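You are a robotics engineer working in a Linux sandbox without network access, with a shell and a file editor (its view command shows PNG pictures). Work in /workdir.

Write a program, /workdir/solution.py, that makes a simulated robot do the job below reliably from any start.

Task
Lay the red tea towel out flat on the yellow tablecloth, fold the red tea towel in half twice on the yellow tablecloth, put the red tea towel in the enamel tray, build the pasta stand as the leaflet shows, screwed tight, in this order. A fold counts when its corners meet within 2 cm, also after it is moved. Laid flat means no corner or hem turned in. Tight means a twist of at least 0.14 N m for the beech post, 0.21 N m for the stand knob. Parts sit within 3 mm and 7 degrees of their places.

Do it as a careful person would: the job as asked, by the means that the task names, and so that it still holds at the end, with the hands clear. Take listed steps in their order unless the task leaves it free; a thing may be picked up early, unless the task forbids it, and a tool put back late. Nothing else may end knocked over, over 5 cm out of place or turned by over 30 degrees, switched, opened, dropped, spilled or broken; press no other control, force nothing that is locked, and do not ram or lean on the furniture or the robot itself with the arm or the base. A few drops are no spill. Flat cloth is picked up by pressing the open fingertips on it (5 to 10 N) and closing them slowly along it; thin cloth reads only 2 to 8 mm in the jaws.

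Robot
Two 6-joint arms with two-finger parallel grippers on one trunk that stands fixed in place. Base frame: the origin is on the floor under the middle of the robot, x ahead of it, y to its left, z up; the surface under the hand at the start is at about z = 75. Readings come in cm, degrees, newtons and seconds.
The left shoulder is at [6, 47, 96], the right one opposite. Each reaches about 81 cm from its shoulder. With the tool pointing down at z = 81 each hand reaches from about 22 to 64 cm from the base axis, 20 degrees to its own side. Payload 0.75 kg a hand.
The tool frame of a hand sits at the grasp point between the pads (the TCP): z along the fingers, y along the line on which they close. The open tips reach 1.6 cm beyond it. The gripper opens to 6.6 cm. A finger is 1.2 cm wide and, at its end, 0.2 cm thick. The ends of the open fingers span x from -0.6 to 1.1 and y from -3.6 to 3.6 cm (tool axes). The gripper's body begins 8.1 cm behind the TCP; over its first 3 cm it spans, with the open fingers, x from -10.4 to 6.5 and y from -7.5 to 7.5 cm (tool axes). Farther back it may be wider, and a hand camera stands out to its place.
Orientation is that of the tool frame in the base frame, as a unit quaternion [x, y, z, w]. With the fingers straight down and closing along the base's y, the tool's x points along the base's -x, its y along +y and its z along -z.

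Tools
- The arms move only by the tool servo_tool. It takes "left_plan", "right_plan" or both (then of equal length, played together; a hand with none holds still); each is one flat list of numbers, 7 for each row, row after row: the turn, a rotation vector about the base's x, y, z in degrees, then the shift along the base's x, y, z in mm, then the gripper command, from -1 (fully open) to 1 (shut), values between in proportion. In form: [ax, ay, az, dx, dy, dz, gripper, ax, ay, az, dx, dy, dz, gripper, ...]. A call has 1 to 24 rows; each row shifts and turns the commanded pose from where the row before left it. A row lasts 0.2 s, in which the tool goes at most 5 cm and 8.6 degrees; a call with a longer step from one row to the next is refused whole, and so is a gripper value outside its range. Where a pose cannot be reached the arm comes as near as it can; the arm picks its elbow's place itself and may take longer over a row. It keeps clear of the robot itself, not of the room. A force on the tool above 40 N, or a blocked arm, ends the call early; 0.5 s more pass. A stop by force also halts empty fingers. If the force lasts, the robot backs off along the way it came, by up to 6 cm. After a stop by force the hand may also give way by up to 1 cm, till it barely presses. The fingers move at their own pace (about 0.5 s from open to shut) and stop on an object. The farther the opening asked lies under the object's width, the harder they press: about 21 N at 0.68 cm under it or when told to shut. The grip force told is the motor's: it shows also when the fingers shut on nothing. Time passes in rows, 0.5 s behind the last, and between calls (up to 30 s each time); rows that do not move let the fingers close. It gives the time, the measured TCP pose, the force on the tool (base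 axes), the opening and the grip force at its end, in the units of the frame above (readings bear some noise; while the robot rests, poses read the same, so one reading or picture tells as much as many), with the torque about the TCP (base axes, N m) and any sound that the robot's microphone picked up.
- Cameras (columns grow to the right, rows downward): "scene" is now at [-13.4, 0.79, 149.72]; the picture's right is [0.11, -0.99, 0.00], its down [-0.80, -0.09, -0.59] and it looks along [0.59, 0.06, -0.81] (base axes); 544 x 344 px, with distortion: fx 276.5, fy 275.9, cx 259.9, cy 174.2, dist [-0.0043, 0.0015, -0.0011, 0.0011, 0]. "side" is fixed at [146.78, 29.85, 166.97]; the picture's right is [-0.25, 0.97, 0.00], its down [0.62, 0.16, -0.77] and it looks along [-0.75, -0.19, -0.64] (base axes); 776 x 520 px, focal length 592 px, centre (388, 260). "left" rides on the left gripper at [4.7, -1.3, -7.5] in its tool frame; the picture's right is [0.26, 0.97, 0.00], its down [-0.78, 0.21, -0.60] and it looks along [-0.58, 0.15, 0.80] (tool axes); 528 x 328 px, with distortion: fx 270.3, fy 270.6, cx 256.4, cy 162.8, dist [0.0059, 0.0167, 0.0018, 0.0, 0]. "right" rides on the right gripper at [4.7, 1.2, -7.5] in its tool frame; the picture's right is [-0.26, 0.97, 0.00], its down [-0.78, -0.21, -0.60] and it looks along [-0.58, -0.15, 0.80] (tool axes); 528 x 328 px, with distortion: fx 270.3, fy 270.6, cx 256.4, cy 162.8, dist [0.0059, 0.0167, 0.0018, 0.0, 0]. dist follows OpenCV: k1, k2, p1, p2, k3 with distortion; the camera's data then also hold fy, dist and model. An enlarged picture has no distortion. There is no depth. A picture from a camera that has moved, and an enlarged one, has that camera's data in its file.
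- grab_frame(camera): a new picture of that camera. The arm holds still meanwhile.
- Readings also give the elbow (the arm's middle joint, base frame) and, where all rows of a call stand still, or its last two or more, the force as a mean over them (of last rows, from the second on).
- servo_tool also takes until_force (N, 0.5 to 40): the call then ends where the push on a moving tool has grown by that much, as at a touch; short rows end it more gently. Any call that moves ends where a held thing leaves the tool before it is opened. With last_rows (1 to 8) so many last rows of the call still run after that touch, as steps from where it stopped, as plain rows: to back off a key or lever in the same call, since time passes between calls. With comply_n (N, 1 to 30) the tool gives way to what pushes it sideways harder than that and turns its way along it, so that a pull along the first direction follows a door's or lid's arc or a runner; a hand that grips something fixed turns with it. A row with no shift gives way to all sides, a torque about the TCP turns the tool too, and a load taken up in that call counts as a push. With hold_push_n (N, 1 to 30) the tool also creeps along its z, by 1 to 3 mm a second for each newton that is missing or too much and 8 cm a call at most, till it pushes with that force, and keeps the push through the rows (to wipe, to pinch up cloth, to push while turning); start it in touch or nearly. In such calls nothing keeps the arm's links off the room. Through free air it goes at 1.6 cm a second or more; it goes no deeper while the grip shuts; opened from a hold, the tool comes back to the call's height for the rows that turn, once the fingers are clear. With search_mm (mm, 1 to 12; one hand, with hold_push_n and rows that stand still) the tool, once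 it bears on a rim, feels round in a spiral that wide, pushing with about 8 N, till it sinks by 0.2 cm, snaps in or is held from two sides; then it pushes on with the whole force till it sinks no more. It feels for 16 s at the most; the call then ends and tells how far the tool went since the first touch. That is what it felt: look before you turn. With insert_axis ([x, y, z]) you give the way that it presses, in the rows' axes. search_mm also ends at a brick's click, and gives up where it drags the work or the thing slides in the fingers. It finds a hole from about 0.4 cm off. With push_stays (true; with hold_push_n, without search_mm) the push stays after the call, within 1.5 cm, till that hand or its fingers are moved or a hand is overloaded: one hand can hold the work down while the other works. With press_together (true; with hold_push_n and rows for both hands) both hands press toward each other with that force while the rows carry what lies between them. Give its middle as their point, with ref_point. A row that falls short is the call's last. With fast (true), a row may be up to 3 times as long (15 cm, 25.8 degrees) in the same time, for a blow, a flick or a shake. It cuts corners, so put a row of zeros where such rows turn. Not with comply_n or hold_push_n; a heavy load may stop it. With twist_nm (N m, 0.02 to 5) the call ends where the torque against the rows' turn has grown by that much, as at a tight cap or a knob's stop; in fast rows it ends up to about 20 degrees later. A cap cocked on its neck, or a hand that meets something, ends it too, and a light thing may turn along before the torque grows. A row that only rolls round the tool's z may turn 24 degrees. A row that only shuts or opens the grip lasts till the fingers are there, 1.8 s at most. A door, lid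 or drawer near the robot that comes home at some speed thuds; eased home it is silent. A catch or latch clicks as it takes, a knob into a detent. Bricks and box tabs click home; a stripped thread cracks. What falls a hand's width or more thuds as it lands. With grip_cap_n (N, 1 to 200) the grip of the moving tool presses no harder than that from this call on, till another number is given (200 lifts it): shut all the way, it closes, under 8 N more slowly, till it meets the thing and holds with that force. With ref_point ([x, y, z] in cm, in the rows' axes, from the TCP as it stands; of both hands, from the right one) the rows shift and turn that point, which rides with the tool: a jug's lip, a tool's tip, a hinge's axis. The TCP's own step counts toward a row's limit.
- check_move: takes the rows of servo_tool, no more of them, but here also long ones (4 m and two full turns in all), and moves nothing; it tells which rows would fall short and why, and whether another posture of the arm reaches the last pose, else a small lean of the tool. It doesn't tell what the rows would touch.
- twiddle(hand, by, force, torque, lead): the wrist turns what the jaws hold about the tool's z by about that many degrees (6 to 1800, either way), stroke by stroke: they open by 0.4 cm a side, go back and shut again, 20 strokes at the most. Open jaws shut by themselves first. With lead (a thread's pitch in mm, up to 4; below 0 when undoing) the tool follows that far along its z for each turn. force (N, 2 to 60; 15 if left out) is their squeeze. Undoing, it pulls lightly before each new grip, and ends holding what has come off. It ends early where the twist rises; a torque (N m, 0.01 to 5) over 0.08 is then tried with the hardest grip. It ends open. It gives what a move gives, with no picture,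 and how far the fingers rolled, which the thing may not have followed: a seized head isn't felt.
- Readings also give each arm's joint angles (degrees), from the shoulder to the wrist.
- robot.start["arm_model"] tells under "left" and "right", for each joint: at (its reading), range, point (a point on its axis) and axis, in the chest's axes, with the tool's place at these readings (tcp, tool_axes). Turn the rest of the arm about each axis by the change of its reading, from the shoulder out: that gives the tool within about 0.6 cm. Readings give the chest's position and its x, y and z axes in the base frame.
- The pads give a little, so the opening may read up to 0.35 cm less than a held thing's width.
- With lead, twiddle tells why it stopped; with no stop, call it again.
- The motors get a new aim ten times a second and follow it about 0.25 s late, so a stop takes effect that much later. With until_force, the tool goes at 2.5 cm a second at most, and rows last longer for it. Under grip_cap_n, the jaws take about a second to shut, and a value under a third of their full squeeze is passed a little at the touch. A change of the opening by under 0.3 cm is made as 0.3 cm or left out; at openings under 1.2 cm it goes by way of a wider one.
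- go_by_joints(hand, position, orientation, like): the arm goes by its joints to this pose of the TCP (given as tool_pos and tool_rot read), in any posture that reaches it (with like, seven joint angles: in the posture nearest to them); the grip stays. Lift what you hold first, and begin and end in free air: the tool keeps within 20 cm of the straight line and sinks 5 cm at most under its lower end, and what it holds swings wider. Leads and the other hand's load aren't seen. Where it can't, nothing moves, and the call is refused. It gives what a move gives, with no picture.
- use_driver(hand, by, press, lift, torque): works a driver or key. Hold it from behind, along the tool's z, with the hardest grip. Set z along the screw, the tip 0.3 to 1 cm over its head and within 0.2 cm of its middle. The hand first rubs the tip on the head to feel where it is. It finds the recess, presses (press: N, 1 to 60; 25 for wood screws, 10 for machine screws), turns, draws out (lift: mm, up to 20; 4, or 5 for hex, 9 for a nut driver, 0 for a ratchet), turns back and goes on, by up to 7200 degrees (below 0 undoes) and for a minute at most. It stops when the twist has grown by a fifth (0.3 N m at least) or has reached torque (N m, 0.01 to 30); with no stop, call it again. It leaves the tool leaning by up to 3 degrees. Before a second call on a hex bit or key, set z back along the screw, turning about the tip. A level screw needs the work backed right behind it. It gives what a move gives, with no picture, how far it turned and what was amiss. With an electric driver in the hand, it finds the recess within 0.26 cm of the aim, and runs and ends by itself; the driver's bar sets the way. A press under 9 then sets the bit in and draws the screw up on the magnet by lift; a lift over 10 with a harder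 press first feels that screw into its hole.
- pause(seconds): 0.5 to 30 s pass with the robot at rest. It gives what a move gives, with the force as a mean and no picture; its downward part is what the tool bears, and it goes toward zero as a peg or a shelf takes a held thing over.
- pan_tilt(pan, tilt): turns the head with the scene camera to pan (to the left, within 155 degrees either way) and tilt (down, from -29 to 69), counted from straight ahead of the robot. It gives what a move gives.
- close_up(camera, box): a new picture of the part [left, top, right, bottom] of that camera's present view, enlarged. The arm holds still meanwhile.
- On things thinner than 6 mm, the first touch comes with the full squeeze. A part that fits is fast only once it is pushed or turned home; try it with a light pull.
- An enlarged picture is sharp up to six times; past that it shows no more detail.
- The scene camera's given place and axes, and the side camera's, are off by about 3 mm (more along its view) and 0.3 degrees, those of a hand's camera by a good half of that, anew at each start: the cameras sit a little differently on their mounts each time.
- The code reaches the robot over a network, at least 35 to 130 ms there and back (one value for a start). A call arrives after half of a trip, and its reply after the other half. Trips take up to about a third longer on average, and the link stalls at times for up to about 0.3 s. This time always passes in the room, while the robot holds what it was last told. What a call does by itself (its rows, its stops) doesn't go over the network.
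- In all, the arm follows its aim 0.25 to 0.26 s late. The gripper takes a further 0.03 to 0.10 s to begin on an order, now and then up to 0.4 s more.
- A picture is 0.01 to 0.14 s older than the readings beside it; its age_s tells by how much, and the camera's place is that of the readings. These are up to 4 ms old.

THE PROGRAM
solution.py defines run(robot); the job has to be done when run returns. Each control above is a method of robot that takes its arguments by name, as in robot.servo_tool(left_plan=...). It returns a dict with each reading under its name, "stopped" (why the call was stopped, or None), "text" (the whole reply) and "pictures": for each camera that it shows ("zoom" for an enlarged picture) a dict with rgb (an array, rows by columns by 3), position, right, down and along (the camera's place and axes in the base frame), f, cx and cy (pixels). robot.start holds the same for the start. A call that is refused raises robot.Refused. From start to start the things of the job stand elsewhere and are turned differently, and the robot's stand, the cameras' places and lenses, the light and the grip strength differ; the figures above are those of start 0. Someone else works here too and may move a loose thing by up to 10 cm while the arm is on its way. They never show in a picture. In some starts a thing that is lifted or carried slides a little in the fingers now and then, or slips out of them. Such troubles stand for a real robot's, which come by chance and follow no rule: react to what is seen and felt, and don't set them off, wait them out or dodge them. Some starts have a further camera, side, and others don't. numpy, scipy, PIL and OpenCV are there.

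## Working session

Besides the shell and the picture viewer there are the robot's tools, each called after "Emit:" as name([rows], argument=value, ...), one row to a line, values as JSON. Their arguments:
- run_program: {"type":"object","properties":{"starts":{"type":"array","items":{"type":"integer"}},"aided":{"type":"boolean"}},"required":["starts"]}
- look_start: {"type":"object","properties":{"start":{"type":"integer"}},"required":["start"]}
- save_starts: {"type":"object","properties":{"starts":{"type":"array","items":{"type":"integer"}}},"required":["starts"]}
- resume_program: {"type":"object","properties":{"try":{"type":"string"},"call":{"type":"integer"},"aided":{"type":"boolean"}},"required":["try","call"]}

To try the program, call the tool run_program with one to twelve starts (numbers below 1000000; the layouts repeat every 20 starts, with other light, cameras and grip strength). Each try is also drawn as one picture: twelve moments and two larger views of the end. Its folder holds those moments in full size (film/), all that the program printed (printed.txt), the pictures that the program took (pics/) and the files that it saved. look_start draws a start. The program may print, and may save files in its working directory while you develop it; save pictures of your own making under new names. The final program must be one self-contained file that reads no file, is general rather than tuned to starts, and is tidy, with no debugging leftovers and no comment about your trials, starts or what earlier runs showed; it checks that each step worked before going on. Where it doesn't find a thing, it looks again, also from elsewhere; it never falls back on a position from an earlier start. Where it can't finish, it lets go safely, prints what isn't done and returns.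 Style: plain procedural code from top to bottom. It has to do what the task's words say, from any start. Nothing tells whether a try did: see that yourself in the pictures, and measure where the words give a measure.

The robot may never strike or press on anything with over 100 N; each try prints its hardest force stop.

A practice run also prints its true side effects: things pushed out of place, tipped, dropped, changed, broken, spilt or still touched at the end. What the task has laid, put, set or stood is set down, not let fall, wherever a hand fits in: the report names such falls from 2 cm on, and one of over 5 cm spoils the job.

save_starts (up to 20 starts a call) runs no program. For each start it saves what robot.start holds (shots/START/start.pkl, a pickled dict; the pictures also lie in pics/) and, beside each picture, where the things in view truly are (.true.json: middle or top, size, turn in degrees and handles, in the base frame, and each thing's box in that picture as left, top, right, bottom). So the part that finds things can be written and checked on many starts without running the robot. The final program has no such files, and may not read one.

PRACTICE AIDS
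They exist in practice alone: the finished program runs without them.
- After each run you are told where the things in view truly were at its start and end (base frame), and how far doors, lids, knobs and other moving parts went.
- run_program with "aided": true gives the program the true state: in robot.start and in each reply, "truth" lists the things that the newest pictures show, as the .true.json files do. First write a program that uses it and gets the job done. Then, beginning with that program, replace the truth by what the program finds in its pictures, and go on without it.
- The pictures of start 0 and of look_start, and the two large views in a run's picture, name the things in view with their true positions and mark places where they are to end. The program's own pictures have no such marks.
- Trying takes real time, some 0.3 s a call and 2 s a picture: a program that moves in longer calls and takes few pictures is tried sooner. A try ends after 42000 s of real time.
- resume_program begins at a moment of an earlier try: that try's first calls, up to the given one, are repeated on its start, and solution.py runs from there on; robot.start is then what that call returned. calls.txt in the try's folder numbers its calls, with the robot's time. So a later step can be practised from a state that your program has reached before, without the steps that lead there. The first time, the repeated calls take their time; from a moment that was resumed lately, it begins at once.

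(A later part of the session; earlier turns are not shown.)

```bash
cd /workdir && cat src/e9.py src/e12.py src/e13.py src/e14.py; cat mk.sh build.py tmp/v.py
```

```text
def run(robot):
    fresh(robot)
    m = tw('start'); tray = tray_in(m['pic']); S['tray'] = tray
    Y = 13.2
    move_tray(tray, (vec(tray[0][0], Y + 37.5 + 12, TABLE), 0))
    goal = rectangle(vec(43.5, Y + 13.5, TABLE), 0, TOWEL)
    pull_corner(matched(m['corners'], goal), goal, 0); aside()
    c = matched(tw('nr')['corners'], goal)
    v = unit(c[3] - c[0]); u = np.cross(v, UP); yaw = bearing(v)
    pinch(dict(right=(c[0] + 1.8 * u + 1.0 * v, yaw), left=(c[3] + 1.8 * u - 2.5 * v, yaw))); hs('pinched')
    span = apart(tips('left'), tips('right'))
    def edge(x, h, y=Y + 2.5): return (vec(x, y, 0), h, 90), (vec(x, y + span, 0), h, 90)
    both([((tips('right'), 2, yaw), (tips('left'), 2, yaw)), edge(34, 14), edge(34, 28), edge(30, 36.5)], 3.5); hs('hang'); tw('hang', 1)
    both([edge(*s) for s in ((37, 36.5), (43, 36.5), (46, 36), (45.9, 35.5), (45, 30), (42, 24), (38, 18), (34, 12.5), (30, 8), (28, 4), (28, 3))], 14, fast=True)
    hs('laid'); let_go('left'); aside(); tw('laid', 1); checkpoint('laid')
    t = tc(); u = unit(at_height(t[1] - t[0], 0)); v = np.cross(UP, u); yaw = bearing(u)
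    pinch(dict(left=(t[1] - 1.3 * u + 1.8 * v, yaw))); hs('pinched')
    span = 37.5 - 4.05 - 1.3 - 0.7
    r, l = tips('right'), tips('left')
    def turned(x, h, a, s=span, dx=0): return (vec(x + dx, Y + 4, 0), h + abs(dx) * 0 + 2.5 * (h > 20), 90 - a), (vec(x, Y + 4, 0) + s * heading(a), h, a)
    both([((r, 4, 90), (l, 2, yaw)), turned(27, 14, 0, span - 3), turned(28, 26, 15), turned(34, 26, 45), turned(42, 26, 70), turned(48, 25, 90)], 3); hs('hang2'); tw('hang2', 1)
    both([turned(48, 22.5, 90), turned(43, 18, 90, dx=-1), turned(35, 10, 90, dx=-2), turned(27.5, 2.5, 90, dx=-2.7)]); hs('down2'); tw('down2', 1)
    let_go('left', 'right'); aside('right'); aside()
    m = tw('flat', 1); checkpoint('flat')

def run(robot):
    again(robot, 31); Y = 13.2
    span = apart(tips('left'), tips('right')) + 0.8
    def edge(x, h, y=2.0, dx=0, dh=0): return (vec(x, Y + y, 0), h, 90), (vec(x + dx, Y + y + span, 0), h + dh, 90)
    path = ((25, 37.5, 0), (35, 37.5, 1.2), (45, 37.5, 2.4), (50, 37.2, 3), (50, 34.5, 3), (47, 27, 3), (43, 20, 3), (38, 14, 3), (34, 9, 3), (31, 5, 2.5), (29, 3.5, 2.5), (28.9, 3.5, 2.5))
    both([edge(*path[0], dx=-1)], 1.5); call('pause', seconds=1.0); hs('start')
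    both([edge(*s, dx=-1) for s in path[1:]], 14.5, fast=True)
    let_go('left', 'right'); aside('right'); aside(); tw('laid', 1); checkpoint('laid')
    if truth('tea towel')['lies_open'] < 0.93: return
    t = tc(); far = (t[1] + t[2]) / 2; u = heading(bearing(t[2] - t[1]) - 90)
    if far[0] < 61.5:
        slide(far - 3 * u, vec(62.5 - 3, Y + 13.8, 0), bearing(u), -bearing(u)); aside(); tw('flat', 1)
    checkpoint('flat')
    c = tc(); v = unit(at_height(c[3] - c[0], 0)); u = np.cross(v, UP); yaw = bearing(v)
    if not pinch(dict(right=(c[0] + INSET * u + 1.0 * v, yaw), left=(c[3] + INSET * u - 1.5 * v, yaw))): return hs('empty')
    hs('pinched')
    span = apart(tips('left'), tips('right')); inset = (tips('right') - c[0]) @ v
    if not both([((tips('right'), 2, yaw), (tips('left'), 2, yaw)), edge(27.5, 12, 1.5), edge(27, 23.5, 1.5), edge(27, 18, 1.5), edge(28, 15, 1.5)]): return hs('lost')
    hs('back'); tw('back', 1); checkpoint('back')
    t = tc(); v = unit(at_height(t[2] - t[1], 0)); u = np.cross(v, UP); yaw = bearing(v)
    o = (t[1] + t[2]) / 2 - (27.1 / 2 - inset) * v
    def over(d, h): return (o - d * u, h, yaw), (o - d * u + span * v, h, yaw)
    both([over(13, 12), over(8.5, 8), over(BITE, 3.5)], 2); both([over(BITE, 3)], 1); hs('over'); tw('over', 1)
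    let_go('left', 'right'); aside('right'); aside(); m = tw('fold1', 1); checkpoint('fold1')
    c = matched(m['corners'], rectangle(m['corners'].mean(0), 0, (19, 27)))
    v = unit(c[2] + c[3] - c[0] - c[1])
    a, b = 0.45 * c[0] + 0.55 * c[1], 0.45 * c[3] + 0.55 * c[2]
    w = norm(b - a); mid = (a + b) / 2
    drag(a + INSET * v, v, [(mid + d * v, z) for d, z in ((-6, 5), (-1, 8), (4, 7), (w / 2 - BITE, 3.5))]); aside()
    tw('fold2', 1); checkpoint('fold2')

def run(robot):
    again(robot, 51); Y = 13.2
    def edge(x, h, y=2.0, dx=0, dh=0): return (vec(x, Y + y, 0), h, 90), (vec(x + dx, Y + y + span, 0), h + dh, 90)
    tw('flat')
    c = tc(); v = unit(at_height(c[3] - c[0], 0)); u = np.cross(v, UP); yaw = bearing(v)
    if not pinch(dict(right=(c[0] + INSET * u + 1.0 * v, yaw), left=(c[3] + INSET * u - 1.5 * v, yaw))): return hs('empty')
    hs('pinched')
    span = apart(tips('left'), tips('right')); inset = (tips('right') - c[0]) @ v
    if not both([((tips('right'), 2, yaw), (tips('left'), 2, yaw)), edge(31, 12), edge(28, 26), edge(26, 35)], 3.5): return hs('lost')
    both([edge(26, 34.5)], 1); call('pause', seconds=1); hs('hang'); tw('hang', 1)
    both([edge(28, 33), edge(33, 28), edge(44, 17.5), edge(44, 15)], 2); hs('half'); tw('half', 1); checkpoint('half')
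    t = tc(); v = unit(at_height(t[2] - t[1], 0)); u = np.cross(v, UP); yaw = bearing(v)
    o = (t[1] + t[2]) / 2 - (27.1 / 2 - inset) * v
    def over(d, h): return (o + d * u, h, yaw), (o + d * u + span * v, h, yaw)
    both([over(14, 11.5), over(9, 7), over(BITE, 3.2)], 2); both([over(BITE, 3)], 1); hs('over'); tw('over', 1)
    let_go('left', 'right'); aside('right'); aside(); m = tw('fold1', 1); checkpoint('fold1')
    t = tc(); a, b = (t[0] + t[1]) / 2, (t[2] + t[3]) / 2; v = unit(at_height(b - a, 0)); u = np.cross(v, UP); yaw = bearing(u)
    p = (a + b) / 2 + 8 * u
    if not pinch(dict(left=(p, yaw))): return hs('empty')
    hs('pinched')
    def one(*path): return carry({'left': [fingertips('left', p + d * v, h, yaw) for d, h in path]}, 2)
    one((0, 2), (-5, 15)); hs('up'); tw('up', 1)
    one((-4, 12.5), (0, 8.5), (6, 3)); hs('down'); tw('down', 1)
    let_go('left'); aside(); m = tw('fold2', 1); checkpoint('fold2')

def one(p, v, yaw, *path, step=2): return carry({'left': [fingertips('left', p + d * v, h, yaw) for d, h in path]}, step)
def run(robot):
    again(robot, 68); Y = 13.2
    span = apart(tips('left'), tips('right')) + 0.3; inset = 1.2
    tw('half')
    t = tc(); v = unit(at_height(t[2] - t[1], 0)); u = np.cross(v, UP); yaw = bearing(v)
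    o = (t[1] + t[2]) / 2 - (27.1 / 2 - inset) * v
    def over(d, h): return (o + d * u, h, yaw), (o + d * u + span * v, h, yaw)
    both([over(14, 12), over(9, 8), over(BITE, 5.2)], 2); both([over(BITE, 5)], 1); hs('over'); tw('over')
    let_go('left', 'right', width=6.5, lift=3); aside('right'); aside(); m = tw('fold1', 1); checkpoint('fold1')
    t = tc(); v = unit(at_height(t[2] - t[1], 0)); u = np.cross(v, UP)
    c = matched(m['corners'], rectangle(m['corners'].mean(0), 0, (19, 27)))
    e = (c[2] + c[3]) / 2 - 0.7 * u
    yaw = gather(e, -v); hs('gathered'); tw('gathered', 1)
    p = at_height(e, 0)
    one(p, v, yaw, (-4.7, 2), (-7, 12), (-4, 22), (0, 24.5), step=3); call('pause', seconds=1); hs('hang'); tw('hang', 1)
    one(p, v, yaw, (-1.5, 23), (-6, 18.5), (-13, 12.5), (-13, 10.5)); hs('half'); tw('half2', 1)
    t = tc(); q = (t[0] + t[1]) / 2; q = p + ((q - p) @ v) * v
    one(q, v, yaw, (-9, 8), (-4.7, 5)); hs('over'); tw('over2')
    let_go('left', width=6.5, lift=3); aside(); m = tw('fold2', 1); checkpoint('fold2')
#!/bin/sh
# mk.sh EXP [cp]: x.py + exp
cat src/x.py src/$1.py > src/_e.py && python3 build.py _e ${2:-runs/011_start0/cp_cal.pkl}
import sys,zlib,base64,pickle
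# build.py exp [checkpoint.pkl]
parts=['core','vision','parts','cloth','towel','stand','main']
import os
s=''.join(open(f'src/{p}.py').read() for p in parts if os.path.exists(f'src/{p}.py'))
if len(sys.argv)>1:
    st=''
    if len(sys.argv)>2:
        raw=open(sys.argv[2],'rb').read();st=base64.b64encode(zlib.compress(raw)).decode();print('call',pickle.loads(raw)['calls'])
    s+=open('src/dev.py').read()+f'STATE={st!r}\n'+open(f'src/{sys.argv[1]}.py').read()
open('solution.py','w').write(s);compile(s,'solution.py','exec')
import sys;sys.path.insert(0,'/workdir/tmp')
from u import *
# v.py COLS W [pattern] [run]: kept pictures of the last run
run=sys.argv[4] if len(sys.argv)>4 else sorted(glob.glob('/workdir/runs/*'))[-1]
pats=(sys.argv[3] if len(sys.argv)>3 else '*').split(',')
fs=sorted({f for p in pats for f in glob.glob(f'{run}/pic_{p}.pkl')})
ims=[]
for f in fs:
    p=pickle.load(open(f,'rb'));W=int(sys.argv[2])
    im=p['rgb'] if isinstance(p,dict) else p
    im=cv2.resize(im,(W,int(im.shape[0]*W/im.shape[1])),interpolation=cv2.INTER_AREA if W<im.shape[1] else cv2.INTER_LINEAR)
    cv2.putText(im,os.path.basename(f)[4:-4],(3,14),0,.5,(0,0,255),1,cv2.LINE_AA);ims.append(im)
show(ims,int(sys.argv[1]))
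```

```bash
cd /workdir && cat src/vision.py
```

```text
# ---------------------------------------------------------------- pictures

def prepared(picture):
    pic = dict(picture)
    pic["eye"] = np.array(pic["position"], float)
    pic["axes"] = Rotation.from_matrix(np.array([pic["right"], pic["down"], pic["along"]], float).T).as_matrix()
    pic["size"] = vec(*pic["rgb"].shape[1::-1])
    return pic


def project(pic, points):
    """Pixel places (whole numbers are pixel middles) of points in the base frame."""
    c = (np.asarray(points, float) - pic["eye"]) @ pic["axes"]
    depth = np.maximum(c[..., 2], 0.5)
    x, y = c[..., 0] / depth, c[..., 1] / depth
    if pic.get("dist") is not None:
        k1, k2, p1, p2, k3 = pic["dist"]
        r2 = np.minimum(x * x + y * y, 4)
        s = 1 + r2 * (k1 + r2 * (k2 + r2 * k3))
        x, y = x * s + 2 * p1 * x * y + p2 * (r2 + 2 * x * x), y * s + p1 * (r2 + 2 * y * y) + 2 * p2 * x * y
    return np.stack([pic["cx"] - 0.5 + pic["f"] * x, pic["cy"] - 0.5 + pic.get("fy", pic["f"]) * y], -1)


def rays(pic, pixels):
    pixels = np.asarray(pixels, float)
    K = np.array([[pic["f"], 0, pic["cx"] - 0.5], [0, pic.get("fy", pic["f"]), pic["cy"] - 0.5], [0, 0, 1]])
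    dist = np.array(pic["dist"], float) if pic.get("dist") is not None else None
    xy = cv2.undistortPoints(pixels.reshape(-1, 1, 2), K, dist).reshape(pixels.shape)
    return unit(np.concatenate([xy, np.ones_like(xy[..., :1])], -1) @ pic["axes"].T)


def on_level(pic, pixels, z):
    """Where the lines of sight through pixels meet the height z."""
    d = rays(pic, pixels)
    return pic["eye"] + d * ((z - pic["eye"][2]) / d[..., 2:])


def sample(image, pixels):
    shape = pixels.shape[:-1]
    flat = pixels.reshape(shape[0], -1, 2).astype(np.float32)
    out = cv2.remap(image, flat[..., 0], flat[..., 1], cv2.INTER_LINEAR, borderMode=cv2.BORDER_REPLICATE)
    return out.reshape(shape + image.shape[2:])


def inside(pic, pixels, margin=0):
    return ((pixels >= margin) & (pixels <= pic["size"] - 1 - margin)).all(-1)


# ---------------------------------------------------------------- shapes and their edges

def across(axis):
    """Two unit vectors at right angles to axis and to each other."""
    u = unit(np.cross(axis, np.eye(3)[np.argmin(abs(axis))]))
    return u, np.cross(axis, u)


def drum(a, b, radius, rims=(1, 1), sides=True):
    """A cylinder from a to b; rims tells which of its ends show as edges."""
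    a, b = np.array(a, float), np.array(b, float)
    axis = unit(b - a)
    u, v = across(axis)
    angles = np.arange(16) * np.pi / 8
    normals = np.vstack([np.outer(np.cos(angles), u) + np.outer(np.sin(angles), v), axis, -axis])
    offsets = normals @ a + np.r_[np.full(16, radius * 0.97), norm(b - a), 0]
    return dict(circles=[(c, axis, radius) for c, shown in zip((a, b), rims) if shown],
                tubes=[(a, b, radius)] if sides else [], hull=(normals, offsets))


def ring(centre, axis, radius):
    return dict(circles=[(np.array(centre, float), np.array(axis, float), radius)])


def octagon(radius, low, high):
    """An upright eight-sided block; radius goes to the middle of its faces."""
    corners = np.array([heading(22.5 + 45 * k) for k in range(8)]) * radius / np.cos(np.pi / 8)
    lines = [(corners[k] + z * UP, corners[k - 1] + z * UP) for k in range(8) for z in (low, high)]
    lines += [(c + low * UP, c + high * UP) for c in corners]
    normals = np.array([heading(45 * k) for k in range(8)] + [UP, -UP])
    return dict(lines=lines, hull=(normals, np.r_[np.full(8, radius), high, -low]))


def block(corners):
    """The convex body round the corners; it only hides things."""
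    faces = np.unique(ConvexHull(corners).equations.round(6), axis=0)
    return dict(hull=(faces[:, :3], -faces[:, 3]))


def placed(shapes, p, R):
    """The shapes turned by R and shifted by p."""
    out = []
    for s in shapes:
        t = dict(circles=[(R @ c + p, R @ n, r) for c, n, r in s.get("circles", ())],
                 tubes=[(R @ a + p, R @ b + p, r) for a, b, r in s.get("tubes", ())],
                 lines=[(R @ a + p, R @ b + p) for a, b in s.get("lines", ())])
        if "hull" in s:
            normals = s["hull"][0] @ R.T
            t["hull"] = normals, s["hull"][1] + normals @ p
        out.append(t)
    return out


def hidden(points, eye, shapes):
    """Which points have one of the shapes between them and the eye."""
    out = np.zeros(len(points), bool)
    for s in shapes:
        if "hull" in s:
            normals, offsets = s["hull"]
            room = offsets - 0.015 - points @ normals.T
            speed = (eye - points) @ normals.T
            t = room / np.where(abs(speed) < 1e-9, 1e-9, speed)
            enter = np.where(speed < 0, t, 0).max(1).clip(0)
            leave = np.where(speed >= 0, t, 1).min(1).clip(None, 1)
            out |= enter < leave
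    return out


def edges(pic, shapes, covers=(), spacing=5):
    """Points on the visible edges of shapes, their pixels, and the edges' normals in the picture."""
    eye, points, ways = pic["eye"], [np.zeros((0, 3))], [np.zeros((0, 3))]

    def count(length, at):
        return int(np.clip(length * pic["f"] / max(norm(at - eye), 3) / spacing, 4, 120))

    for s in shapes:
        lines = list(s.get("lines", ()))
        for a, b, r in s.get("tubes", ()):
            axis = unit(b - a)
            toward = eye - a - axis * ((eye - a) @ axis)
            c = min(r / (norm(toward) + 1e-9), 1)
            for side in (-1, 1):
                offset = r * (c * unit(toward) + side * np.sqrt(1 - c * c) * np.cross(axis, unit(toward)))
                lines.append((a + offset, b + offset))
        for a, b in lines:
            n = count(norm(b - a), (a + b) / 2)
            points.append(a + np.outer((np.arange(n) + 0.5) / n, b - a))
            ways.append(np.tile(unit(b - a), (n, 1)))
        for c, axis, r in s.get("circles", ()):
            u, v = across(axis)
            angles = np.linspace(0, 2 * np.pi, max(16, count(6.3 * r, c)), endpoint=False)
            points.append(c + r * (np.outer(np.cos(angles), u) + np.outer(np.sin(angles), v)))
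            ways.append(np.outer(-np.sin(angles), u) + np.outer(np.cos(angles), v))
    points, ways = np.vstack(points), np.vstack(ways)
    pixels = project(pic, points)
    keep = inside(pic, pixels, 3) & ~hidden(points, eye, [*shapes, *covers, *pic.get("covers", ())])
    points, ways, pixels = points[keep], ways[keep], pixels[keep]
    along = unit(project(pic, points + 0.01 * ways) - pixels)
    return points, pixels, along[:, ::-1] * (1, -1)


def slopes(pic, blur=1.2):
    """The picture's colour gradients, in a scale that weighs dark and bright parts alike."""
    if ("slopes", blur) not in pic:
        rgb = np.sqrt(pic["rgb"].astype(np.float32) + 8)
        grey = rgb.mean(-1)
        layers = cv2.GaussianBlur(np.dstack([grey, 1.5 * (rgb[..., 0] - rgb[..., 1]), 1.2 * (rgb[..., 1] - rgb[..., 2])]), (0, 0), blur)
        pic["slopes", blur] = [cv2.Sobel(layers, cv2.CV_32F, *d, scale=blur / 8) for d in ((1, 0), (0, 1))]
    return pic["slopes", blur]


def edge_strength(pic, pixels, normals, blur=1.2):
    """How clearly an edge with the given normal runs through each pixel, from 0 to 1."""
    gx, gy = (sample(g, pixels) for g in slopes(pic, blur))
    nx, ny = normals[..., :1], normals[..., 1:]
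    through = np.linalg.norm(gx * nx + gy * ny, axis=-1)
    aside = np.linalg.norm(gy * nx - gx * ny, axis=-1)
    strength = np.maximum(through - 1.2 * aside, 0)
    return strength / (strength + 0.22), through


def best_shift(pic, pixels, normals, reach):
    """The shift of up to reach pixels that lays most of the given edge points on edges."""
    step = max(1.5, reach / 14)
    blur = max(1.2, round(step * 0.7))
    line = np.arange(-reach, reach + 0.1, step)
    shifts = np.stack(np.meshgrid(line, line), -1).reshape(-1, 2)
    every = slice(None, None, len(pixels) // 200 + 1)
    score = edge_strength(pic, shifts[:, None] + pixels[every], normals[None, every], blur)[0].mean(1)
    return shifts[np.argmax(score * (1 - 0.1 * (shifts ** 2).sum(1) / reach ** 2))], step


def fit(pics, shapes, p, R, loose, reach, covers=(), frame=LEVEL):
    """Moves the shapes from the pose p, R onto the edges in the pictures.

    loose gives how far off the pose may be along (cm) and about (degrees) the axes of frame, and
    reach how far to search (cm). Returns the pose, the share of the outline that was found, and how
    firmly the edges hold each of the six ways to move.
    """
    loose = np.array(loose, float) + 1e-4
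    p0, R0, x = np.array(p, float), R, np.zeros(6)
    reaches = [reach * pic["f"] / norm(p0 - pic["eye"]) for pic in pics]
    share, widths = 0.0, None
    for turn in range(10):
        p, R = p0 + frame @ x[:3], rot(frame @ x[3:]) @ R0
        now = placed(shapes, p, R)
        rows, gaps, weights, found = [], [], [], []
        for k, pic in enumerate(pics):
            points, pixels, normals = edges(pic, now, covers)
            if len(points) < 8:
                continue
            moves = [np.tile(a, (len(points), 1)) for a in frame.T] + [np.radians(np.cross(a, points - p)) for a in frame.T]
            rows.append(np.stack([((project(pic, points + 0.01 * m) - pixels) * normals).sum(1) * 100 for m in moves], 1))
            if turn == 0:
                shift, step = best_shift(pic, pixels, normals, max(reaches[k], 3))
                widths = max(widths or 0, 3 * step, min(reaches[k] / 3, 14))
                gaps.append(normals @ shift)
                weights.append(np.ones(len(points)))
                continue
            width = max(widths * 0.7 ** (turn - 1), 2.0)
            offsets = np.arange(-np.ceil(2 * width), np.ceil(2 * width) + 0.1, 0.5)
            strength, slope = edge_strength(pic, pixels[:, None] + offsets[:, None] * normals[:, None], normals[:, None])
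            peak = (slope >= np.roll(slope, 1, 1)) & (slope >= np.roll(slope, -1, 1))
            peak[:, [0, -1]] = False
            best = np.argmax(peak * strength * np.exp(-0.5 * (offsets / width) ** 2), 1)
            each = np.arange(len(points))
            a, b, c = (slope[each, np.clip(best + d, 0, len(offsets) - 1)] for d in (-1, 0, 1))
            gap = offsets[best] + 0.25 * np.clip((a - c) / (a - 2 * b + c - 1e-9), -1, 1)
            weight = (peak * strength)[each, best]
            gaps.append(gap)
            weights.append(weight ** 2 / (1 + (2 * gap / width) ** 2))
            found.append((weight > 0.25) & (abs(gap) < 2))
        if not rows:
            return p0, R0, 0.0, np.zeros((6, 6))
        A, gaps, weights = np.vstack(rows), np.concatenate(gaps), np.concatenate(weights) * 0.5
        prior, firmness = 1 / loose ** 2, A.T @ (A * weights[:, None])
        x += np.linalg.solve(firmness + np.diag(prior), A.T @ (weights * gaps) - prior * x)
        share = float(np.concatenate(found).mean()) if found else 0.0
    return p0 + frame @ x[:3], rot(frame @ x[3:]) @ R0, share, firmness


# ---------------------------------------------------------------- the hands as the cameras see them

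def finger_edges(opening):
    lines = []
    for side in (-1, 1):
        near, far, root, outer, back = (vec(x, side * (opening / 2 + y), z) for x, y, z in (
            (0.84, 0, 1.6), (-0.13, 0, 1.6), (-1.76, 0.45, -3), (0.84, 0.17, 1.6), (1.41, 1.4, -1.2)))
        lines += [(near + 0.15 * (far - near), far + 0.15 * (near - far)),
                  (far + 0.06 * (root - far), root), (outer + 0.06 * (back - outer), back)]
    return [dict(lines=lines)]


def finger_bodies(opening):
    bodies = []
    for side in (-1, 1):
        for corners in ([(0.95, -0.08, 1.72), (-0.25, -0.08, 1.72), (0.95, 0.3, 1.72), (-0.25, 0.3, 1.72), (2.2, 0.1, -3),
                         (1.9, 2.4, -3), (-1.9, 0.35, -3), (-1.9, 2.4, -3), (-3.0, 0.6, -6.2), (-3.0, 3, -6.2), (0, 0.6, -6.2)],
                        [(x, y, z) for y in (0.45, 2.6) for x, z in ((1.6, -2.5), (2.6, -3.8), (2.9, -4.6), (2.7, -5.6), (1.6, -7), (-1, -7))]):
            bodies.append(block([(x, side * (opening / 2 + y), z) for x, y, z in corners]))
    return bodies


def box_corners(xs, ys, zs):
    return [(x, y, z) for x in xs for y in ys for z in zs]


def hand_bodies(hand):
    """What of a hand and its forearm may hide things from another camera."""
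    p, R = pose(hand)
    elbow = vec(*S["reply"][hand + "_elbow"])
    bodies = finger_bodies(S["opening"][hand]) + [
        block(box_corners((-3, 3), (-7.7, 7.7), (-10, -7))), block(box_corners((-3.5, 3.5), (-3.5, 3.5), (-23, -9))),
        block(box_corners((-10.8, -3), (-2.6, 2.6), (-14, -7.5))), block(box_corners((3, 6.6), (-2.6, 2.6), (-10, -6.8)))]
    arm = [drum(p - 20 * R[:, 2], elbow, 4, (0, 0), False), drum(elbow, shoulder(hand), 4, (0, 0), False)]
    return placed(bodies, p, R) + arm


def mount_cameras(start):
    """Where each hand camera sits on its tool: as it is told, and as it is, judged by the fingers that it shows."""
    for hand in HANDS:
        pic = prepared(start["pictures"][hand])
        p, R, _ = forward(hand, S["q"][hand])
        told = R.T @ (pic["eye"] - p), R.T @ pic["axes"]
        S["mount"][hand] = dict(told=told, eye=told[0], axes=told[1], tries=[])
        S["lens"][hand] = pic
    S["lens"]["scene"] = prepared(start["pictures"]["scene"])


def check_mount(hand, pic):
    """Corrects the camera's place on the tool by where the open fingers lie in its picture."""
    mount = S["mount"][hand]
    view = dict(pic, eye=mount["told"][0], axes=mount["axes"], covers=())
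    off, _, share, _ = fit([view], finger_edges(S["opening"][hand]), ORIGIN, LEVEL, (0.3, 0.3, 0.3, 0, 0, 0), 0.7)
    if share > 0.75:
        mount["tries"].append(mount["told"][0] - off)
        mount["eye"] = np.median(mount["tries"], 0)


def aimed(camera, picture):
    """A picture with its camera where that really is, and with the hands that may hide things in it."""
    pic = prepared(picture)
    if camera == "scene":
        pic["covers"] = hand_bodies("left") + hand_bodies("right")
        return pic
    mount = S["mount"][camera]
    R = pic["axes"] @ mount["told"][1].T
    pic["q"] = inverse(camera, pic["eye"] - R @ mount["told"][0], R, S["q"][camera], forward)[0]
    pic["hand"], pic["opening"], pic["others"] = camera, S["opening"][camera], hand_bodies(other(camera))
    return mounted(pic)


def mounted(pic):
    """Sets a hand camera's picture where the arm model puts that camera."""
    mount, (p, R, _) = S["mount"][pic["hand"]], actual(pic["hand"], pic["q"])
    pic["eye"], pic["axes"] = p + R @ mount["eye"], R @ mount["axes"]
    pic["covers"] = placed(finger_bodies(pic["opening"]), p, R) + pic["others"]
    return pic


def other(hand):
    return HANDS[1 - HANDS.index(hand)]


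def whole_view(camera):
    """The camera's whole view as it stands now, without taking a picture."""
    if camera == "scene":
        return S["lens"]["scene"]
    p, R = pose(camera)
    return dict(S["lens"][camera], eye=p + R @ S["mount"][camera]["eye"], axes=R @ S["mount"][camera]["axes"])


def look(camera, points=None, margin=1.0):
    """A new picture; with points, enlarged to show them and margin cm round them."""
    if points is not None:
        view, points = whole_view(camera), np.atleast_2d(points)
        pixels = project(view, points)
        room = margin * view["f"] / norm(points.mean(0) - view["eye"])
        low, high = np.maximum(pixels.min(0) - room, 0), np.minimum(pixels.max(0) + room, view["size"])
        share = max(((high - low) / view["size"]).max(), 1 / 6)
        if share < 0.85:
            size = share * view["size"]
            corner = np.clip((low + high - size) / 2, 0, view["size"] - size)
            box = [int(v) for v in np.r_[corner, corner + size].round()]
            return aimed(camera, call("close_up", camera=camera, box=box)["pictures"]["zoom"])
    return aimed(camera, call("grab_frame", camera=camera)["pictures"][camera])


def point_head(pan, tilt):
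    call("pan_tilt", pan=pan, tilt=tilt)
    S["lens"]["scene"] = prepared(call("grab_frame", camera="scene")["pictures"]["scene"])


def viewpoint(hand, target, yaw, lean, distance, slant=22):
    """The tool pose from which the hand camera has target at that distance, clear of the fingers."""
    R = tool(yaw, lean)
    eye = S["mount"][hand]["eye"]
    way = unit(vec(-np.tan(np.radians(slant)), -eye[1] / 9, 1))
    return target - R @ (eye + distance * way), R


def park(*hands):
    """Takes hands up and out of the scene camera's way."""
    for hand in hands or HANDS:
        side = np.sign(shoulder(hand)[1])
        p = shoulder(hand) + vec(25, 8 * side, 9)
        if apart(pose(hand)[0], p) > 3:
            travel(hand, p, tool(15 * side), S.get("clear", p[2]) if apart(pose(hand)[0], p) > 12 else p[2])
```

```bash
cd /workdir && cat src/parts.py; ls runs/023_start0 runs/024_start0; cat runs/024_start0/log.txt
```

```text
# ---------------------------------------------------------------- the parts of the stand

def stack(*pieces):
    """Cylinders on the z axis, each as (from, to, radius, rims)."""
    return [drum(low * UP, high * UP, radius, rims) for low, high, radius, rims in pieces]


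# Each part has its own z along its axis, and its origin at its lower end (a rod: in its middle).
SHAPES = dict(
    foot=stack((0.05, 1.9, 6.5, (1, 1)), (2.0, 3.35, 0.4, (1, 0))),
    hub=[octagon(2.78, 0, 2.2), ring(2.2 * UP, UP, 0.64)] + [ring(2.78 * heading(45 * k) + 1.1 * UP, heading(45 * k), 0.53) for k in range(8)],
    washer=stack((0, 0.4, 1.3, (1, 1))) + [ring(0.4 * UP, UP, 0.35)],
    knob=stack((0, 1.3, 0.95, (1, 0)), (1.7, 2.55, 1.48, (1, 1))),
    post=stack((0, 19.85, 1.1, (1, 1)), (19.85, 22.0, 0.6, (0, 1)), (22.0, 23.65, 0.3, (0, 1))),
    rod=stack((-7.1, 7.1, 0.5, (1, 1))))
LYING = ("post", "rod")
BEYOND = dict(post=stack((-4, -0.3, 1.1, (0, 0)), (20.3, 24, 1.1, (0, 0))),  # where the sides of a long part must have ended
              rod=stack((-10.5, -7.6, 0.5, (0, 0)), (7.6, 10.5, 0.5, (0, 0))))
SPOTS = dict(  # points on each part whose colour tells it from other things
    foot=[4 * heading(45 * k) + 2 * UP for k in range(8)], hub=[1.7 * heading(45 * k) + 2.2 * UP for k in range(8)],
    washer=[0.85 * heading(45 * k) + 0.4 * UP for k in range(8)], knob=[0.9 * heading(45 * k) + 2.3 * UP for k in range(8)],
    post=[z * UP for z in range(2, 18, 2)], rod=[z * UP for z in np.linspace(-6, 6, 8)])
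CLEAR = dict(foot=0.62, hub=0.38, washer=0.72, knob=0.68, post=0.66, rod=0.72)  # the share of its outline that a part has to show
USUAL = dict(foot=0.9, hub=0.9, washer=1.7, knob=0.9, post=2.7, rod=2.1)  # height of the origin over the table as the kit is laid out


def lying(yaw):
    """The axes of a part that lies level and points toward yaw."""
    return rot(yaw * UP) @ rot((0, 90, 0))


def extent(kind, p, R):
    """Points that span the part."""
    return np.array([c + r * side * a for s in placed(SHAPES[kind], p, R) for c, n, r in s["circles"] for a in across(n) for side in (-1, 1)])


def top_view(pic, z, cell, area):
    """The picture laid on the level z: its rows run along x and its columns along y. Also the places and which of them it shows."""
    x, y = np.meshgrid(np.arange(*area[0], cell), np.arange(*area[1], cell), indexing="ij")
    points = np.dstack([x, y, np.full_like(x, z)])
    pixels = project(pic, points)
    return sample(pic["rgb"], pixels), points, inside(pic, pixels, 1)


def seen_area(pic, z):
    corners = on_level(pic, np.array([(0, 0), (1, 0), (0, 1), (1, 1)]) * pic["size"], z)
    return [(max(corners[:, k].min(), low), min(corners[:, k].max(), high)) for k, (low, high) in enumerate(((15, 80), (-50, 78)))]


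def candidates(pic, kind, count):
    """The poses of a part whose outlines fit the picture's edges best."""
    z, cell = TABLE + USUAL[kind], dict(post=0.25, foot=0.25, rod=0.17).get(kind, 0.14)
    level = z + SPOTS[kind][0][2] * (kind not in LYING)
    rgb, points, shown = top_view(pic, level, cell, seen_area(pic, level))
    gx, gy = slopes(dict(rgb=rgb), 1.3)
    field = ((gy + 1j * gx) ** 2).sum(-1) * shown
    field /= abs(field) + 0.04
    middle = at_height(points[shown].mean(0), z)
    poses = dict(post=[lying(a) for a in range(0, 360, 3)], rod=[lying(a) for a in range(0, 180, 3)],
                 hub=[rot(a * UP) for a in (0, 15, 30)]).get(kind, [LEVEL])
    size = [cv2.getOptimalDFTSize(n + 180) for n in field.shape]
    spectrum, best, which = fft.fft2(field.astype(np.complex64), size), np.zeros(field.shape), np.zeros(field.shape, int)
    for k, R in enumerate(poses):
        pattern, total = np.zeros(size, np.complex64), None
        for shapes, weight in ((SHAPES[kind], 1), (BEYOND.get(kind, ()), -1)):
            _, pixels, normals = edges(dict(pic, covers=()), placed(shapes, middle, R), spacing=1.5)
            if len(pixels):
                at, total = on_level(pic, pixels, level), total or len(pixels)
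                along = unit(on_level(pic, pixels + normals[:, ::-1] * (0.1, -0.1), level) - at)
                cells = tuple(np.round((at - middle)[:, :2] / cell).astype(int).T)
                np.add.at(pattern, cells, -weight * (along[:, 0] + 1j * along[:, 1]) ** 2 / total)
        score = fft.ifft2(spectrum * fft.fft2(pattern).conj()).real[:field.shape[0], :field.shape[1]]
        which[score > best] = k
        best = np.maximum(best, score)
    found = []
    rows, columns = np.nonzero((best == cv2.dilate(best, np.ones((9, 9)))) & (best > 0.15))
    for k in np.argsort(-best[rows, columns])[:400]:
        p, R = at_height(points[rows[k], columns[k]], z), poses[which[rows[k], columns[k]]]
        if len(found) < count and not any(overlap(kind, (p, R), f) for f in found) and right_colour(pic, kind, p, R):
            found.append((p, R, best[rows[k], columns[k]]))
    return [f for f in found if inside(pic, project(pic, extent(kind, *f[:2]))).all()]


def overlap(kind, a, b):
    gap = a[0] - b[0]
    if kind in LYING:
        return abs(gap @ a[1][:, 2]) < 12 and norm(np.cross(gap, a[1][:, 2])) < 1.6 or norm(gap) < 2
    return norm(gap) < 2


def colour(pic, kind, p, R):
    """Of the points on a part: brightness, and green and blue as shares of red."""
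    pixels = project(pic, p + np.array(SPOTS[kind]) @ R.T)
    r, g, b = sample(pic["rgb"], pixels[:, None])[:, 0].T + 5.0
    return r, g / r, b / r


def right_colour(pic, kind, p, R):
    bright, green, blue = (np.median(c) for c in colour(pic, kind, p, R))
    if kind == "knob":
        return np.sort(colour(pic, kind, p, R)[1])[-3] < 0.7 and blue > 0.6 * green
    if kind in LYING:
        return bright > 110 and 0.66 < green < 1.02 and blue < 0.93 * green
    if kind == "foot":
        return bright > 120 and blue > 0.75
    hole = project(pic, p + np.array([0.15 * heading(90 * k) * k / 2 + SPOTS[kind][0][2] * UP for k in range(5)]) @ R.T)
    return green > 0.6 and sample(pic["rgb"], hole[:, None])[..., 0].min() < 0.62 * bright


def refine(pics, kind, p, R, reach=0.5, sink=0.0, covers=()):
    """The pose of a part that stands or lies level, from pictures, and the share of its outline found."""
    spin = dict(hub=10, post=4, rod=5).get(kind, 0)
    return fit(pics, SHAPES[kind], p, R, (1, 1, sink, 0, 0, spin), reach, covers)[:3]


def search(pics, kind, count=1, taken=()):
    """Finds up to count parts of a kind in pictures of the scene camera, and checks each in a close-up."""
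    hopes = sorted((c for pic in pics for c in candidates(pic, kind, count + len(taken) + 4)), key=lambda c: -c[2])
    found, tried, views = [], list(taken), []
    for p, R, _ in hopes:
        if len(found) == count or len(tried) > len(taken) + count + 3 or any(overlap(kind, (p, R), t) for t in tried):
            continue
        tried.append((p, R))
        points = extent(kind, p, R)
        view = next((v for v in views if inside(v, project(v, points), 8).all()), None) or look("scene", points, 3)
        views.append(view)
        p, R, share = refine([view], kind, p, R)
        if share > CLEAR[kind] and right_colour(view, kind, p, R):
            found.append((p, R))
    return found


def known_shapes(but=None):
    return [s for name, (p, R) in S["parts"].items() if name != but for s in placed(SHAPES[kind_of(name)], p, R)]


def kind_of(name):
    return name.split()[0]


# ---------------------------------------------------------------- finding the arms' errors

def sight(pic, reach):
    """Notes where the known parts put the camera of a hand's picture."""
    centre = np.mean([p for p, _ in S["parts"].values()], 0)
    shapes, tries = placed(known_shapes(), -centre, LEVEL), []
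    for roll in (0, -2.5, 2.5, -5, 5)[:5 if reach > 1.5 else 1]:
        tries.append(fit([pic], shapes, centre, rot(roll * pic["axes"][:, 2]), (1, 1, 1, 4, 4, 4), reach))
    p, R, share, firmness = fit([pic], shapes, *max(tries, key=lambda t: t[2])[:2], (2, 2, 2, 6, 6, 6), 0.2)
    values, vectors = np.linalg.eigh(firmness)
    weight = vectors * np.sqrt(1 / (1 / np.maximum(values, 1e-6) + 0.06 ** 2))
    pic["sight"] = (R.T @ (pic["eye"] - p) + centre, R.T @ pic["axes"], centre, weight) if share > 0.5 else None
    return share


def solve_errors(hand):
    """The errors of an arm that explain best where its camera was seen to be."""
    mount = S["mount"][hand]
    likely = vec(0.7, 1, 1, 2, 2, 2, 0.6, 0.6, 0.6, 0.4, 0.4, 0.6, 0.6, 0.6)

    def misfit(errors):
        out = [errors / likely]
        for pic in S["sights"][hand]:
            if pic["sight"]:
                eye, axes, centre, weight = pic["sight"]
                p, R, _ = actual(hand, pic["q"], errors)
                turn = R @ mount["axes"] @ axes.T
                out.append(np.r_[turn @ (centre - eye) + p + R @ mount["eye"] - centre, rotvec(turn)] @ weight)
        return np.concatenate(out)

    result = least_squares(misfit, S["errors"][hand], loss="soft_l1", f_scale=2)
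    S["errors"][hand] = result.x
    return result.fun[14:]


def calibrate(hand, views):
    """Looks at the known parts from several postures and works out the arm's errors."""
    centre = np.mean([p for p, _ in S["parts"].values()], 0)
    for dx, dy, yaw, lean, distance in views:
        p, R = viewpoint(hand, centre + vec(dx, dy, 0), yaw, lean, distance)
        p = drawn_in(hand, p, R)
        if posture(hand, p, R) is not None:
            swing(hand, p, R)
            pic = look(hand)
            check_mount(hand, pic)
            sure = sum(bool(old["sight"]) for old in S["sights"][hand]) > 1
            sight(mounted(pic), 1.2 if sure else 2.5)
            S["sights"][hand].append(pic)
            solve_errors(hand)
    for pic in S["sights"][hand]:
        sight(mounted(pic), 0.6)
    return solve_errors(hand)


def table_views():
    """Pictures of the scene camera that cover the whole work area."""
    return [look("scene", box_corners((22, 70), ys, (TABLE,))) for ys in ((-44, 16), (6, 66))]


def survey():
    """Finds all parts of the stand."""
    park()
    point_head(8, 50)
    views, S["parts"] = table_views(), {}
    for kind in SHAPES:
        for k, found in enumerate(search(views, kind, 8 if kind == "rod" else 1)):
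            S["parts"][f"rod {k}" if kind == "rod" else kind] = found


VIEWS = dict(right=((3, 0, 0, 0, 25), (3, 2, 95, 0, 25), (3, 10, 50, 30, 30), (0, -6, -35, 10, 22), (5, -2, 130, 0, 23), (5, 0, -60, -10, 27), (0, 10, 75, 40, 28)),
             left=((3, 10, -50, 0, 24), (3, 10, -120, 5, 26), (0, 8, -80, 30, 34), (3, 13, 5, 0, 25), (3, 10, -40, 30, 30), (3, 14, -90, 0, 27), (3, 14, -165, 0, 25)))
runs/023_start0:
calls.txt
cp_fold1.pkl
cp_fold2.pkl
cp_half.pkl
film
film.png
log.txt
pic_0052_flat.pkl
pic_0064_hang.pkl
pic_0065_hang_s.pkl
pic_0067_half.pkl
pic_0068_half_s.pkl
pic_0071_over.pkl
pic_0072_over_s.pkl
pic_0078_fold1.pkl
pic_0079_fold1_s.pkl
pic_0085_up.pkl
pic_0086_up_s.pkl
pic_0088_down.pkl
pic_0089_down_s.pkl
pic_0093_fold2.pkl
pic_0094_fold2_s.pkl
pics
printed.txt
solution.py

runs/024_start0:
calls.txt
cp_fold1.pkl
cp_fold2.pkl
film
film.png
log.txt
pic_0069_half.pkl
pic_0072_over.pkl
pic_0078_fold1.pkl
pic_0079_fold1_s.pkl
pic_0085_gathered.pkl
pic_0086_gathered_s.pkl
pic_0089_hang.pkl
pic_0090_hang_s.pkl
pic_0092_half2.pkl
pic_0093_half2_s.pkl
pic_0095_over2.pkl
pic_0099_fold2.pkl
pic_0100_fold2_s.pkl
pics
printed.txt
solution.py
[133#69 121] half (array([42.4, 15.2, 88.5, 27.3, 13.8, 75.2, 29.1, 41.6, 75.1, 43.8, 41.2, 90.3]), 0.52, 91.3) seen [27.8 13.8 57.8 18.4 59.  48.4 29.  41.2] 857.84
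[137#71 144]     over left [33.9 40.6 79.9] o0.29 F[-1.9 -0.4  0.1] right [32.5 15.  79.9] o0.22 F[-1.8 -2.1 -1. ]
[137#72 145] over (array([31.2, 16. , 78.6, 27.3, 13.8, 75.2, 29.1, 41.6, 75.1, 34. , 42.4, 80.7]), 0.47, 81.7) seen [29.2 41.2 27.4 14.4 42.6 18.8 46.4 41.2] 405.96
[146#78 170] fold1 (array([28.7, 15.4, 75.2, 27.3, 13.8, 75.2, 29.1, 41.6, 75.1, 27.5, 39.6, 75.1]), 0.47, 78.1) seen [27.4 14.2 44.8 13.  46.  40.8 28.  39.6] 500.28
[146#79 171] checkpoint fold1
[161#84 222]     gathered left [35.7 35.8 75.1] o0.68 F[-3.6  4.6  9.4] right [ 25.9 -12.5  92.5] o6.52 F[0.4 1.  2.7]
[161#85 224] gathered (array([28.7, 15.4, 75.2, 27.3, 13.8, 75.2, 31.1, 40.4, 76. , 26.7, 39. , 75.1]), 0.43, 78.1) seen [45.8 32.2 28.2 39.  27.4 14.2 44.8 12.6] 411.64
[166#88 247]     hang left [36.9 39.6 99.6] o0.32 F[ 1.  -0.6 -3.1] right [ 25.9 -12.5  92.5] o6.52 F[0.4 1.1 3. ]
[166#89 248] hang (array([32.4, 39.4, 76.4, 32.3, 41.6, 75.1, 31.7, 43.4, 99.6, 28. , 43. , 98.9]), 0.13, 102.0) seen [36.  43.8 42.  33.4 64.4 55.  45.6 53.6] 279.08
[170#91 263]     half left [35.4 27.4 85.6] o0.32 F[ 1.6 -1.6  3.4] right [ 25.9 -12.5  92.5] o6.52 F[0.3 1.4 3.1]
[170#92 264] half2 (array([32.2, 40.4, 75.1, 31.9, 42.2, 75.1, 29.9, 31. , 86. , 26.5, 30.4, 84.4]), 0.24, 88.1) seen [44.8 29.6 46.4 38.6 32.6 42.2 32.  29.8] 153.0
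[172#94 276]     over left [35.6 35.9 79.9] o0.32 F[ 0.1 -1.   3.2] right [ 25.9 -12.5  92.5] o6.52 F[0.5 1.  3.1]
[172#95 277] over2 (array([32.2, 40.4, 75.1, 31.9, 42.2, 75.1, 30.7, 39. , 78.8, 28.7, 39. , 76.5]), 0.2, 82.4) seen [35.  27.6 47.4 32.8 39.2 42.8 29.8 39.4] 165.2
[177#99 287] fold2 (array([32.2, 40.4, 75.1, 31.9, 42.2, 75.1, 29.8, 37.6, 75.1, 27.3, 38. , 75.1]), 0.21, 80.9) seen [45.2 28.2 47.8 40.2 32.4 42.2 34.8 27.6] 213.32
[177#100 288] checkpoint fold2
```

```bash
cd /workdir && python3 tmp/v.py 3 520 '*_s' runs/023_start0 && cp tmp/m.png tmp/a.png && cat runs/023_start0/log.txt && cat runs/022_start0/log.txt && python3 tmp/v.py 3 520 '*' runs/022_start0 && cp tmp/m.png tmp/b.png
```

```text
[100#52 102] flat (array([24.2, 13.8, 75.1, 61.9, 12.8, 75.1, 61.4, 40.8, 75.1, 24.6, 41.4, 75.9]), 1.0, 76.5) seen [61.  40.8 25.2 40.8 24.8 14.  61.6 13. ] 1009.64
[121#60 170]     pinched left [27.7 39.6 75. ] o0.47 F[ 3.2 -1.   9. ] right [27.  15.1 75.5] o0.32 F[-1.6 -5.6  8.8]
[128#63 196]     hang left [ 26.1  39.7 109.6] o0.4 F[ 3.8 -2.   3.6] right [ 26.   15.4 110.2] o0.22 F[ 4.1 12.6  4.1]
[128#64 198] hang (array([ 24.6,  16. , 109.1,  24.7,  15. ,  76.9,  27.5,  41.8,  77.4,  26.1,  41.6, 110.5]), 0.13, 111.6) seen [60.  69.8 29.2 43.4 26.8 15.2 61.8 29.4] 1151.8
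[132#66 215]     half left [43.9 39.6 89.5] o0.4 F[1.3 0.1 2.2] right [43.6 14.4 89.9] o0.22 F[ -6.7 -11.1  -0.7]
[132#67 216] half (array([42.4, 15. , 88.5, 27.3, 13.8, 75.2, 29.1, 41.6, 75.1, 43.8, 41.2, 90.3]), 0.52, 91.3) seen [27.8 13.8 57.8 18.4 59.  48.2 29.  41.2] 859.2
[132#68 217] checkpoint half
[136#70 232]     over left [33.6 39.7 77.7] o0.4 F[-2.2  0.9  1.8] right [32.6 15.1 78. ] o0.22 F[ -5.2 -12.3   1.4]
[136#71 233] over (array([31.1, 15.6, 76.9, 27.3, 13.8, 75.3, 29.1, 41.6, 75.1, 33.6, 41.4, 78.6]), 0.5, 79.6) seen [47.4 41.2 29.2 41.2 27.4 14.4 40.8 18.2] 396.32
[147#78 251] fold1 (array([29.6, 14.8, 75.3, 27.3, 13.8, 75.3, 29.1, 41.6, 75.1, 28.5, 40.8, 76. ]), 0.5, 77.9) seen [27.4 14.2 45.4 12.8 47.4 41.2 29.  41.2] 528.04
[147#79 252] checkpoint fold1
[161#83 297]     pinched left [36.8 27.6 75.1] o0.54 F[0.7 0.5 9.5] right [ 25.9 -12.5  92.6] o5.0 F[0.4 1.  2.8]
[163#84 311]     up left [36.9 22.5 89.8] o0.22 F[-0.1  0.7 -3.8] right [ 25.9 -12.5  92.6] o5.0 F[0.3 0.6 2.2]
[163#85 312] up (array([31.4, 22.4, 77.1, 27.5, 14. , 75.2, 29.4, 41.2, 75.5, 35.2, 24.2, 76.1]), 0.31, 91.7) seen [27.6 14.2 44.  13.8 51.6 25.4 29.8 41.4] 457.96
[167#87 324]     down left [36.6 33.3 78.6] o0.22 F[ 0.8 -1.8  3.2] right [ 25.9 -12.5  92.6] o5.0 F[0.7 0.6 3.6]
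[167#88 325] down (array([31.1, 22.4, 75.2, 27.5, 14. , 75.2, 29.4, 41.4, 75.3, 37.6, 24.6, 76.3]), 0.35, 80.5) seen [27.6 14.2 37.8 14.6 46.2 30.8 30.  41.4] 367.44
[172#93 338] fold2 (array([31.1, 22.4, 75.2, 27.5, 14. , 75.2, 29.4, 41.4, 75.3, 37.7, 24.4, 76.2]), 0.35, 81.0) seen [27.6 14.2 38.  14.4 46.6 31.8 29.8 41.4] 380.6
[172#94 339] checkpoint fold2
[72#33 31]     start left [ 23.9  32.8 113.5] o1.04 F[ 4.2 -2.5  3. ] right [ 25.1  13.1 114.7] o0.25 F[ 4.1 12.1  4.7]
[85#40 57] laid (array([23.8, 14. , 75.1, 60.8, 13.4, 75.1, 60.3, 41.2, 75.1, 24.3, 41.4, 75.1]), 1.0, 76.7) seen [24.2 40.2 24.  14.2 60.6 13.4 60.  41.2] 1002.2
[85#41 58] checkpoint laid
[100#50 83] flat (array([24.2, 13.8, 75.1, 61.9, 12.8, 75.1, 61.4, 40.8, 75.1, 24.6, 41.4, 75.9]), 1.0, 76.5) seen [61.  40.8 25.2 40.8 24.6 14.  61.6 13. ] 1010.12
[100#51 83] checkpoint flat
[120#58 128]     pinched left [27.3 39.5 75. ] o0.72 F[ 2.8  0.  11.1] right [26.9 15.4 75.5] o0.36 F[-2.8 -8.2  8.4]
[124#59 144]     back left [27.9 38.7 90.1] o0.25 F[-0.2  0.6  3. ] right [28.  15.  89.3] o0.22 F[1.6 2.8 4.7]
[124#60 145] back (array([27.4, 14.2, 88.1, 47.4, 13.8, 75.1, 46.3, 41.6, 75.1, 27.9, 39. , 92.5]), 0.57, 92.5) seen [29.  13.2 46.6 22.2 46.2 41.4 30.4 42.2] 416.76
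[124#61 147] checkpoint back
[129#63 165]     over left [41.1 39.7 77.7] o0.25 F[-4.3 -0.1  2. ] right [42.1 15.4 76.8] o0.25 F[ 5.5  9.1 -0.2]
[129#64 166] over (array([41.3, 14.8, 75.8, 47.6, 14.2, 75.1, 46.3, 41.6, 75.1, 41. , 40. , 80. ]), 0.48, 80.0) seen [30.8 12.8 45.8 14.8 46.2 40.8 29.8 40.6] 438.4
[141#72 190] fold1 (array([42.6, 14.4, 75.3, 47.6, 13.8, 75.1, 46.3, 41.6, 75.1, 38.2, 40.8, 77.2]), 0.5, 77.7) seen [30.6 13.  47.2 14.2 46.2 41.2 29.8 40.8] 471.96
[141#73 191] checkpoint fold1
[151#77 211]   stopped: servo_tool stopped in row 8 (left hand): the held thing left the tool; the commanded pose is now the measured one
[153#78 225]     drag left [39.8 16.  75.1] o1.15 F[-2.5  2.2  8.7] right [ 25.6 -12.4  92.3] o5.04 F[-0.3 -0.2  0. ]
[157#79 241]     end left [39.2 35.5 79.2] o0.32 F[ 1.  -1.3  2.8] right [ 25.6 -12.4  92.3] o5.04 F[-0.1 -1.3 -0.1]
[162#83 254] fold2 (array([41.5, 40.6, 77.6, 46.9, 36.8, 78.6, 46.3, 41. , 75.1, 38.5, 39.2, 76.2]), 0.25, 79.1) seen [30.6 27.4 48.4 27.  47.2 41.  30.4 40.2] 240.08
[162#84 255] checkpoint fold2
```

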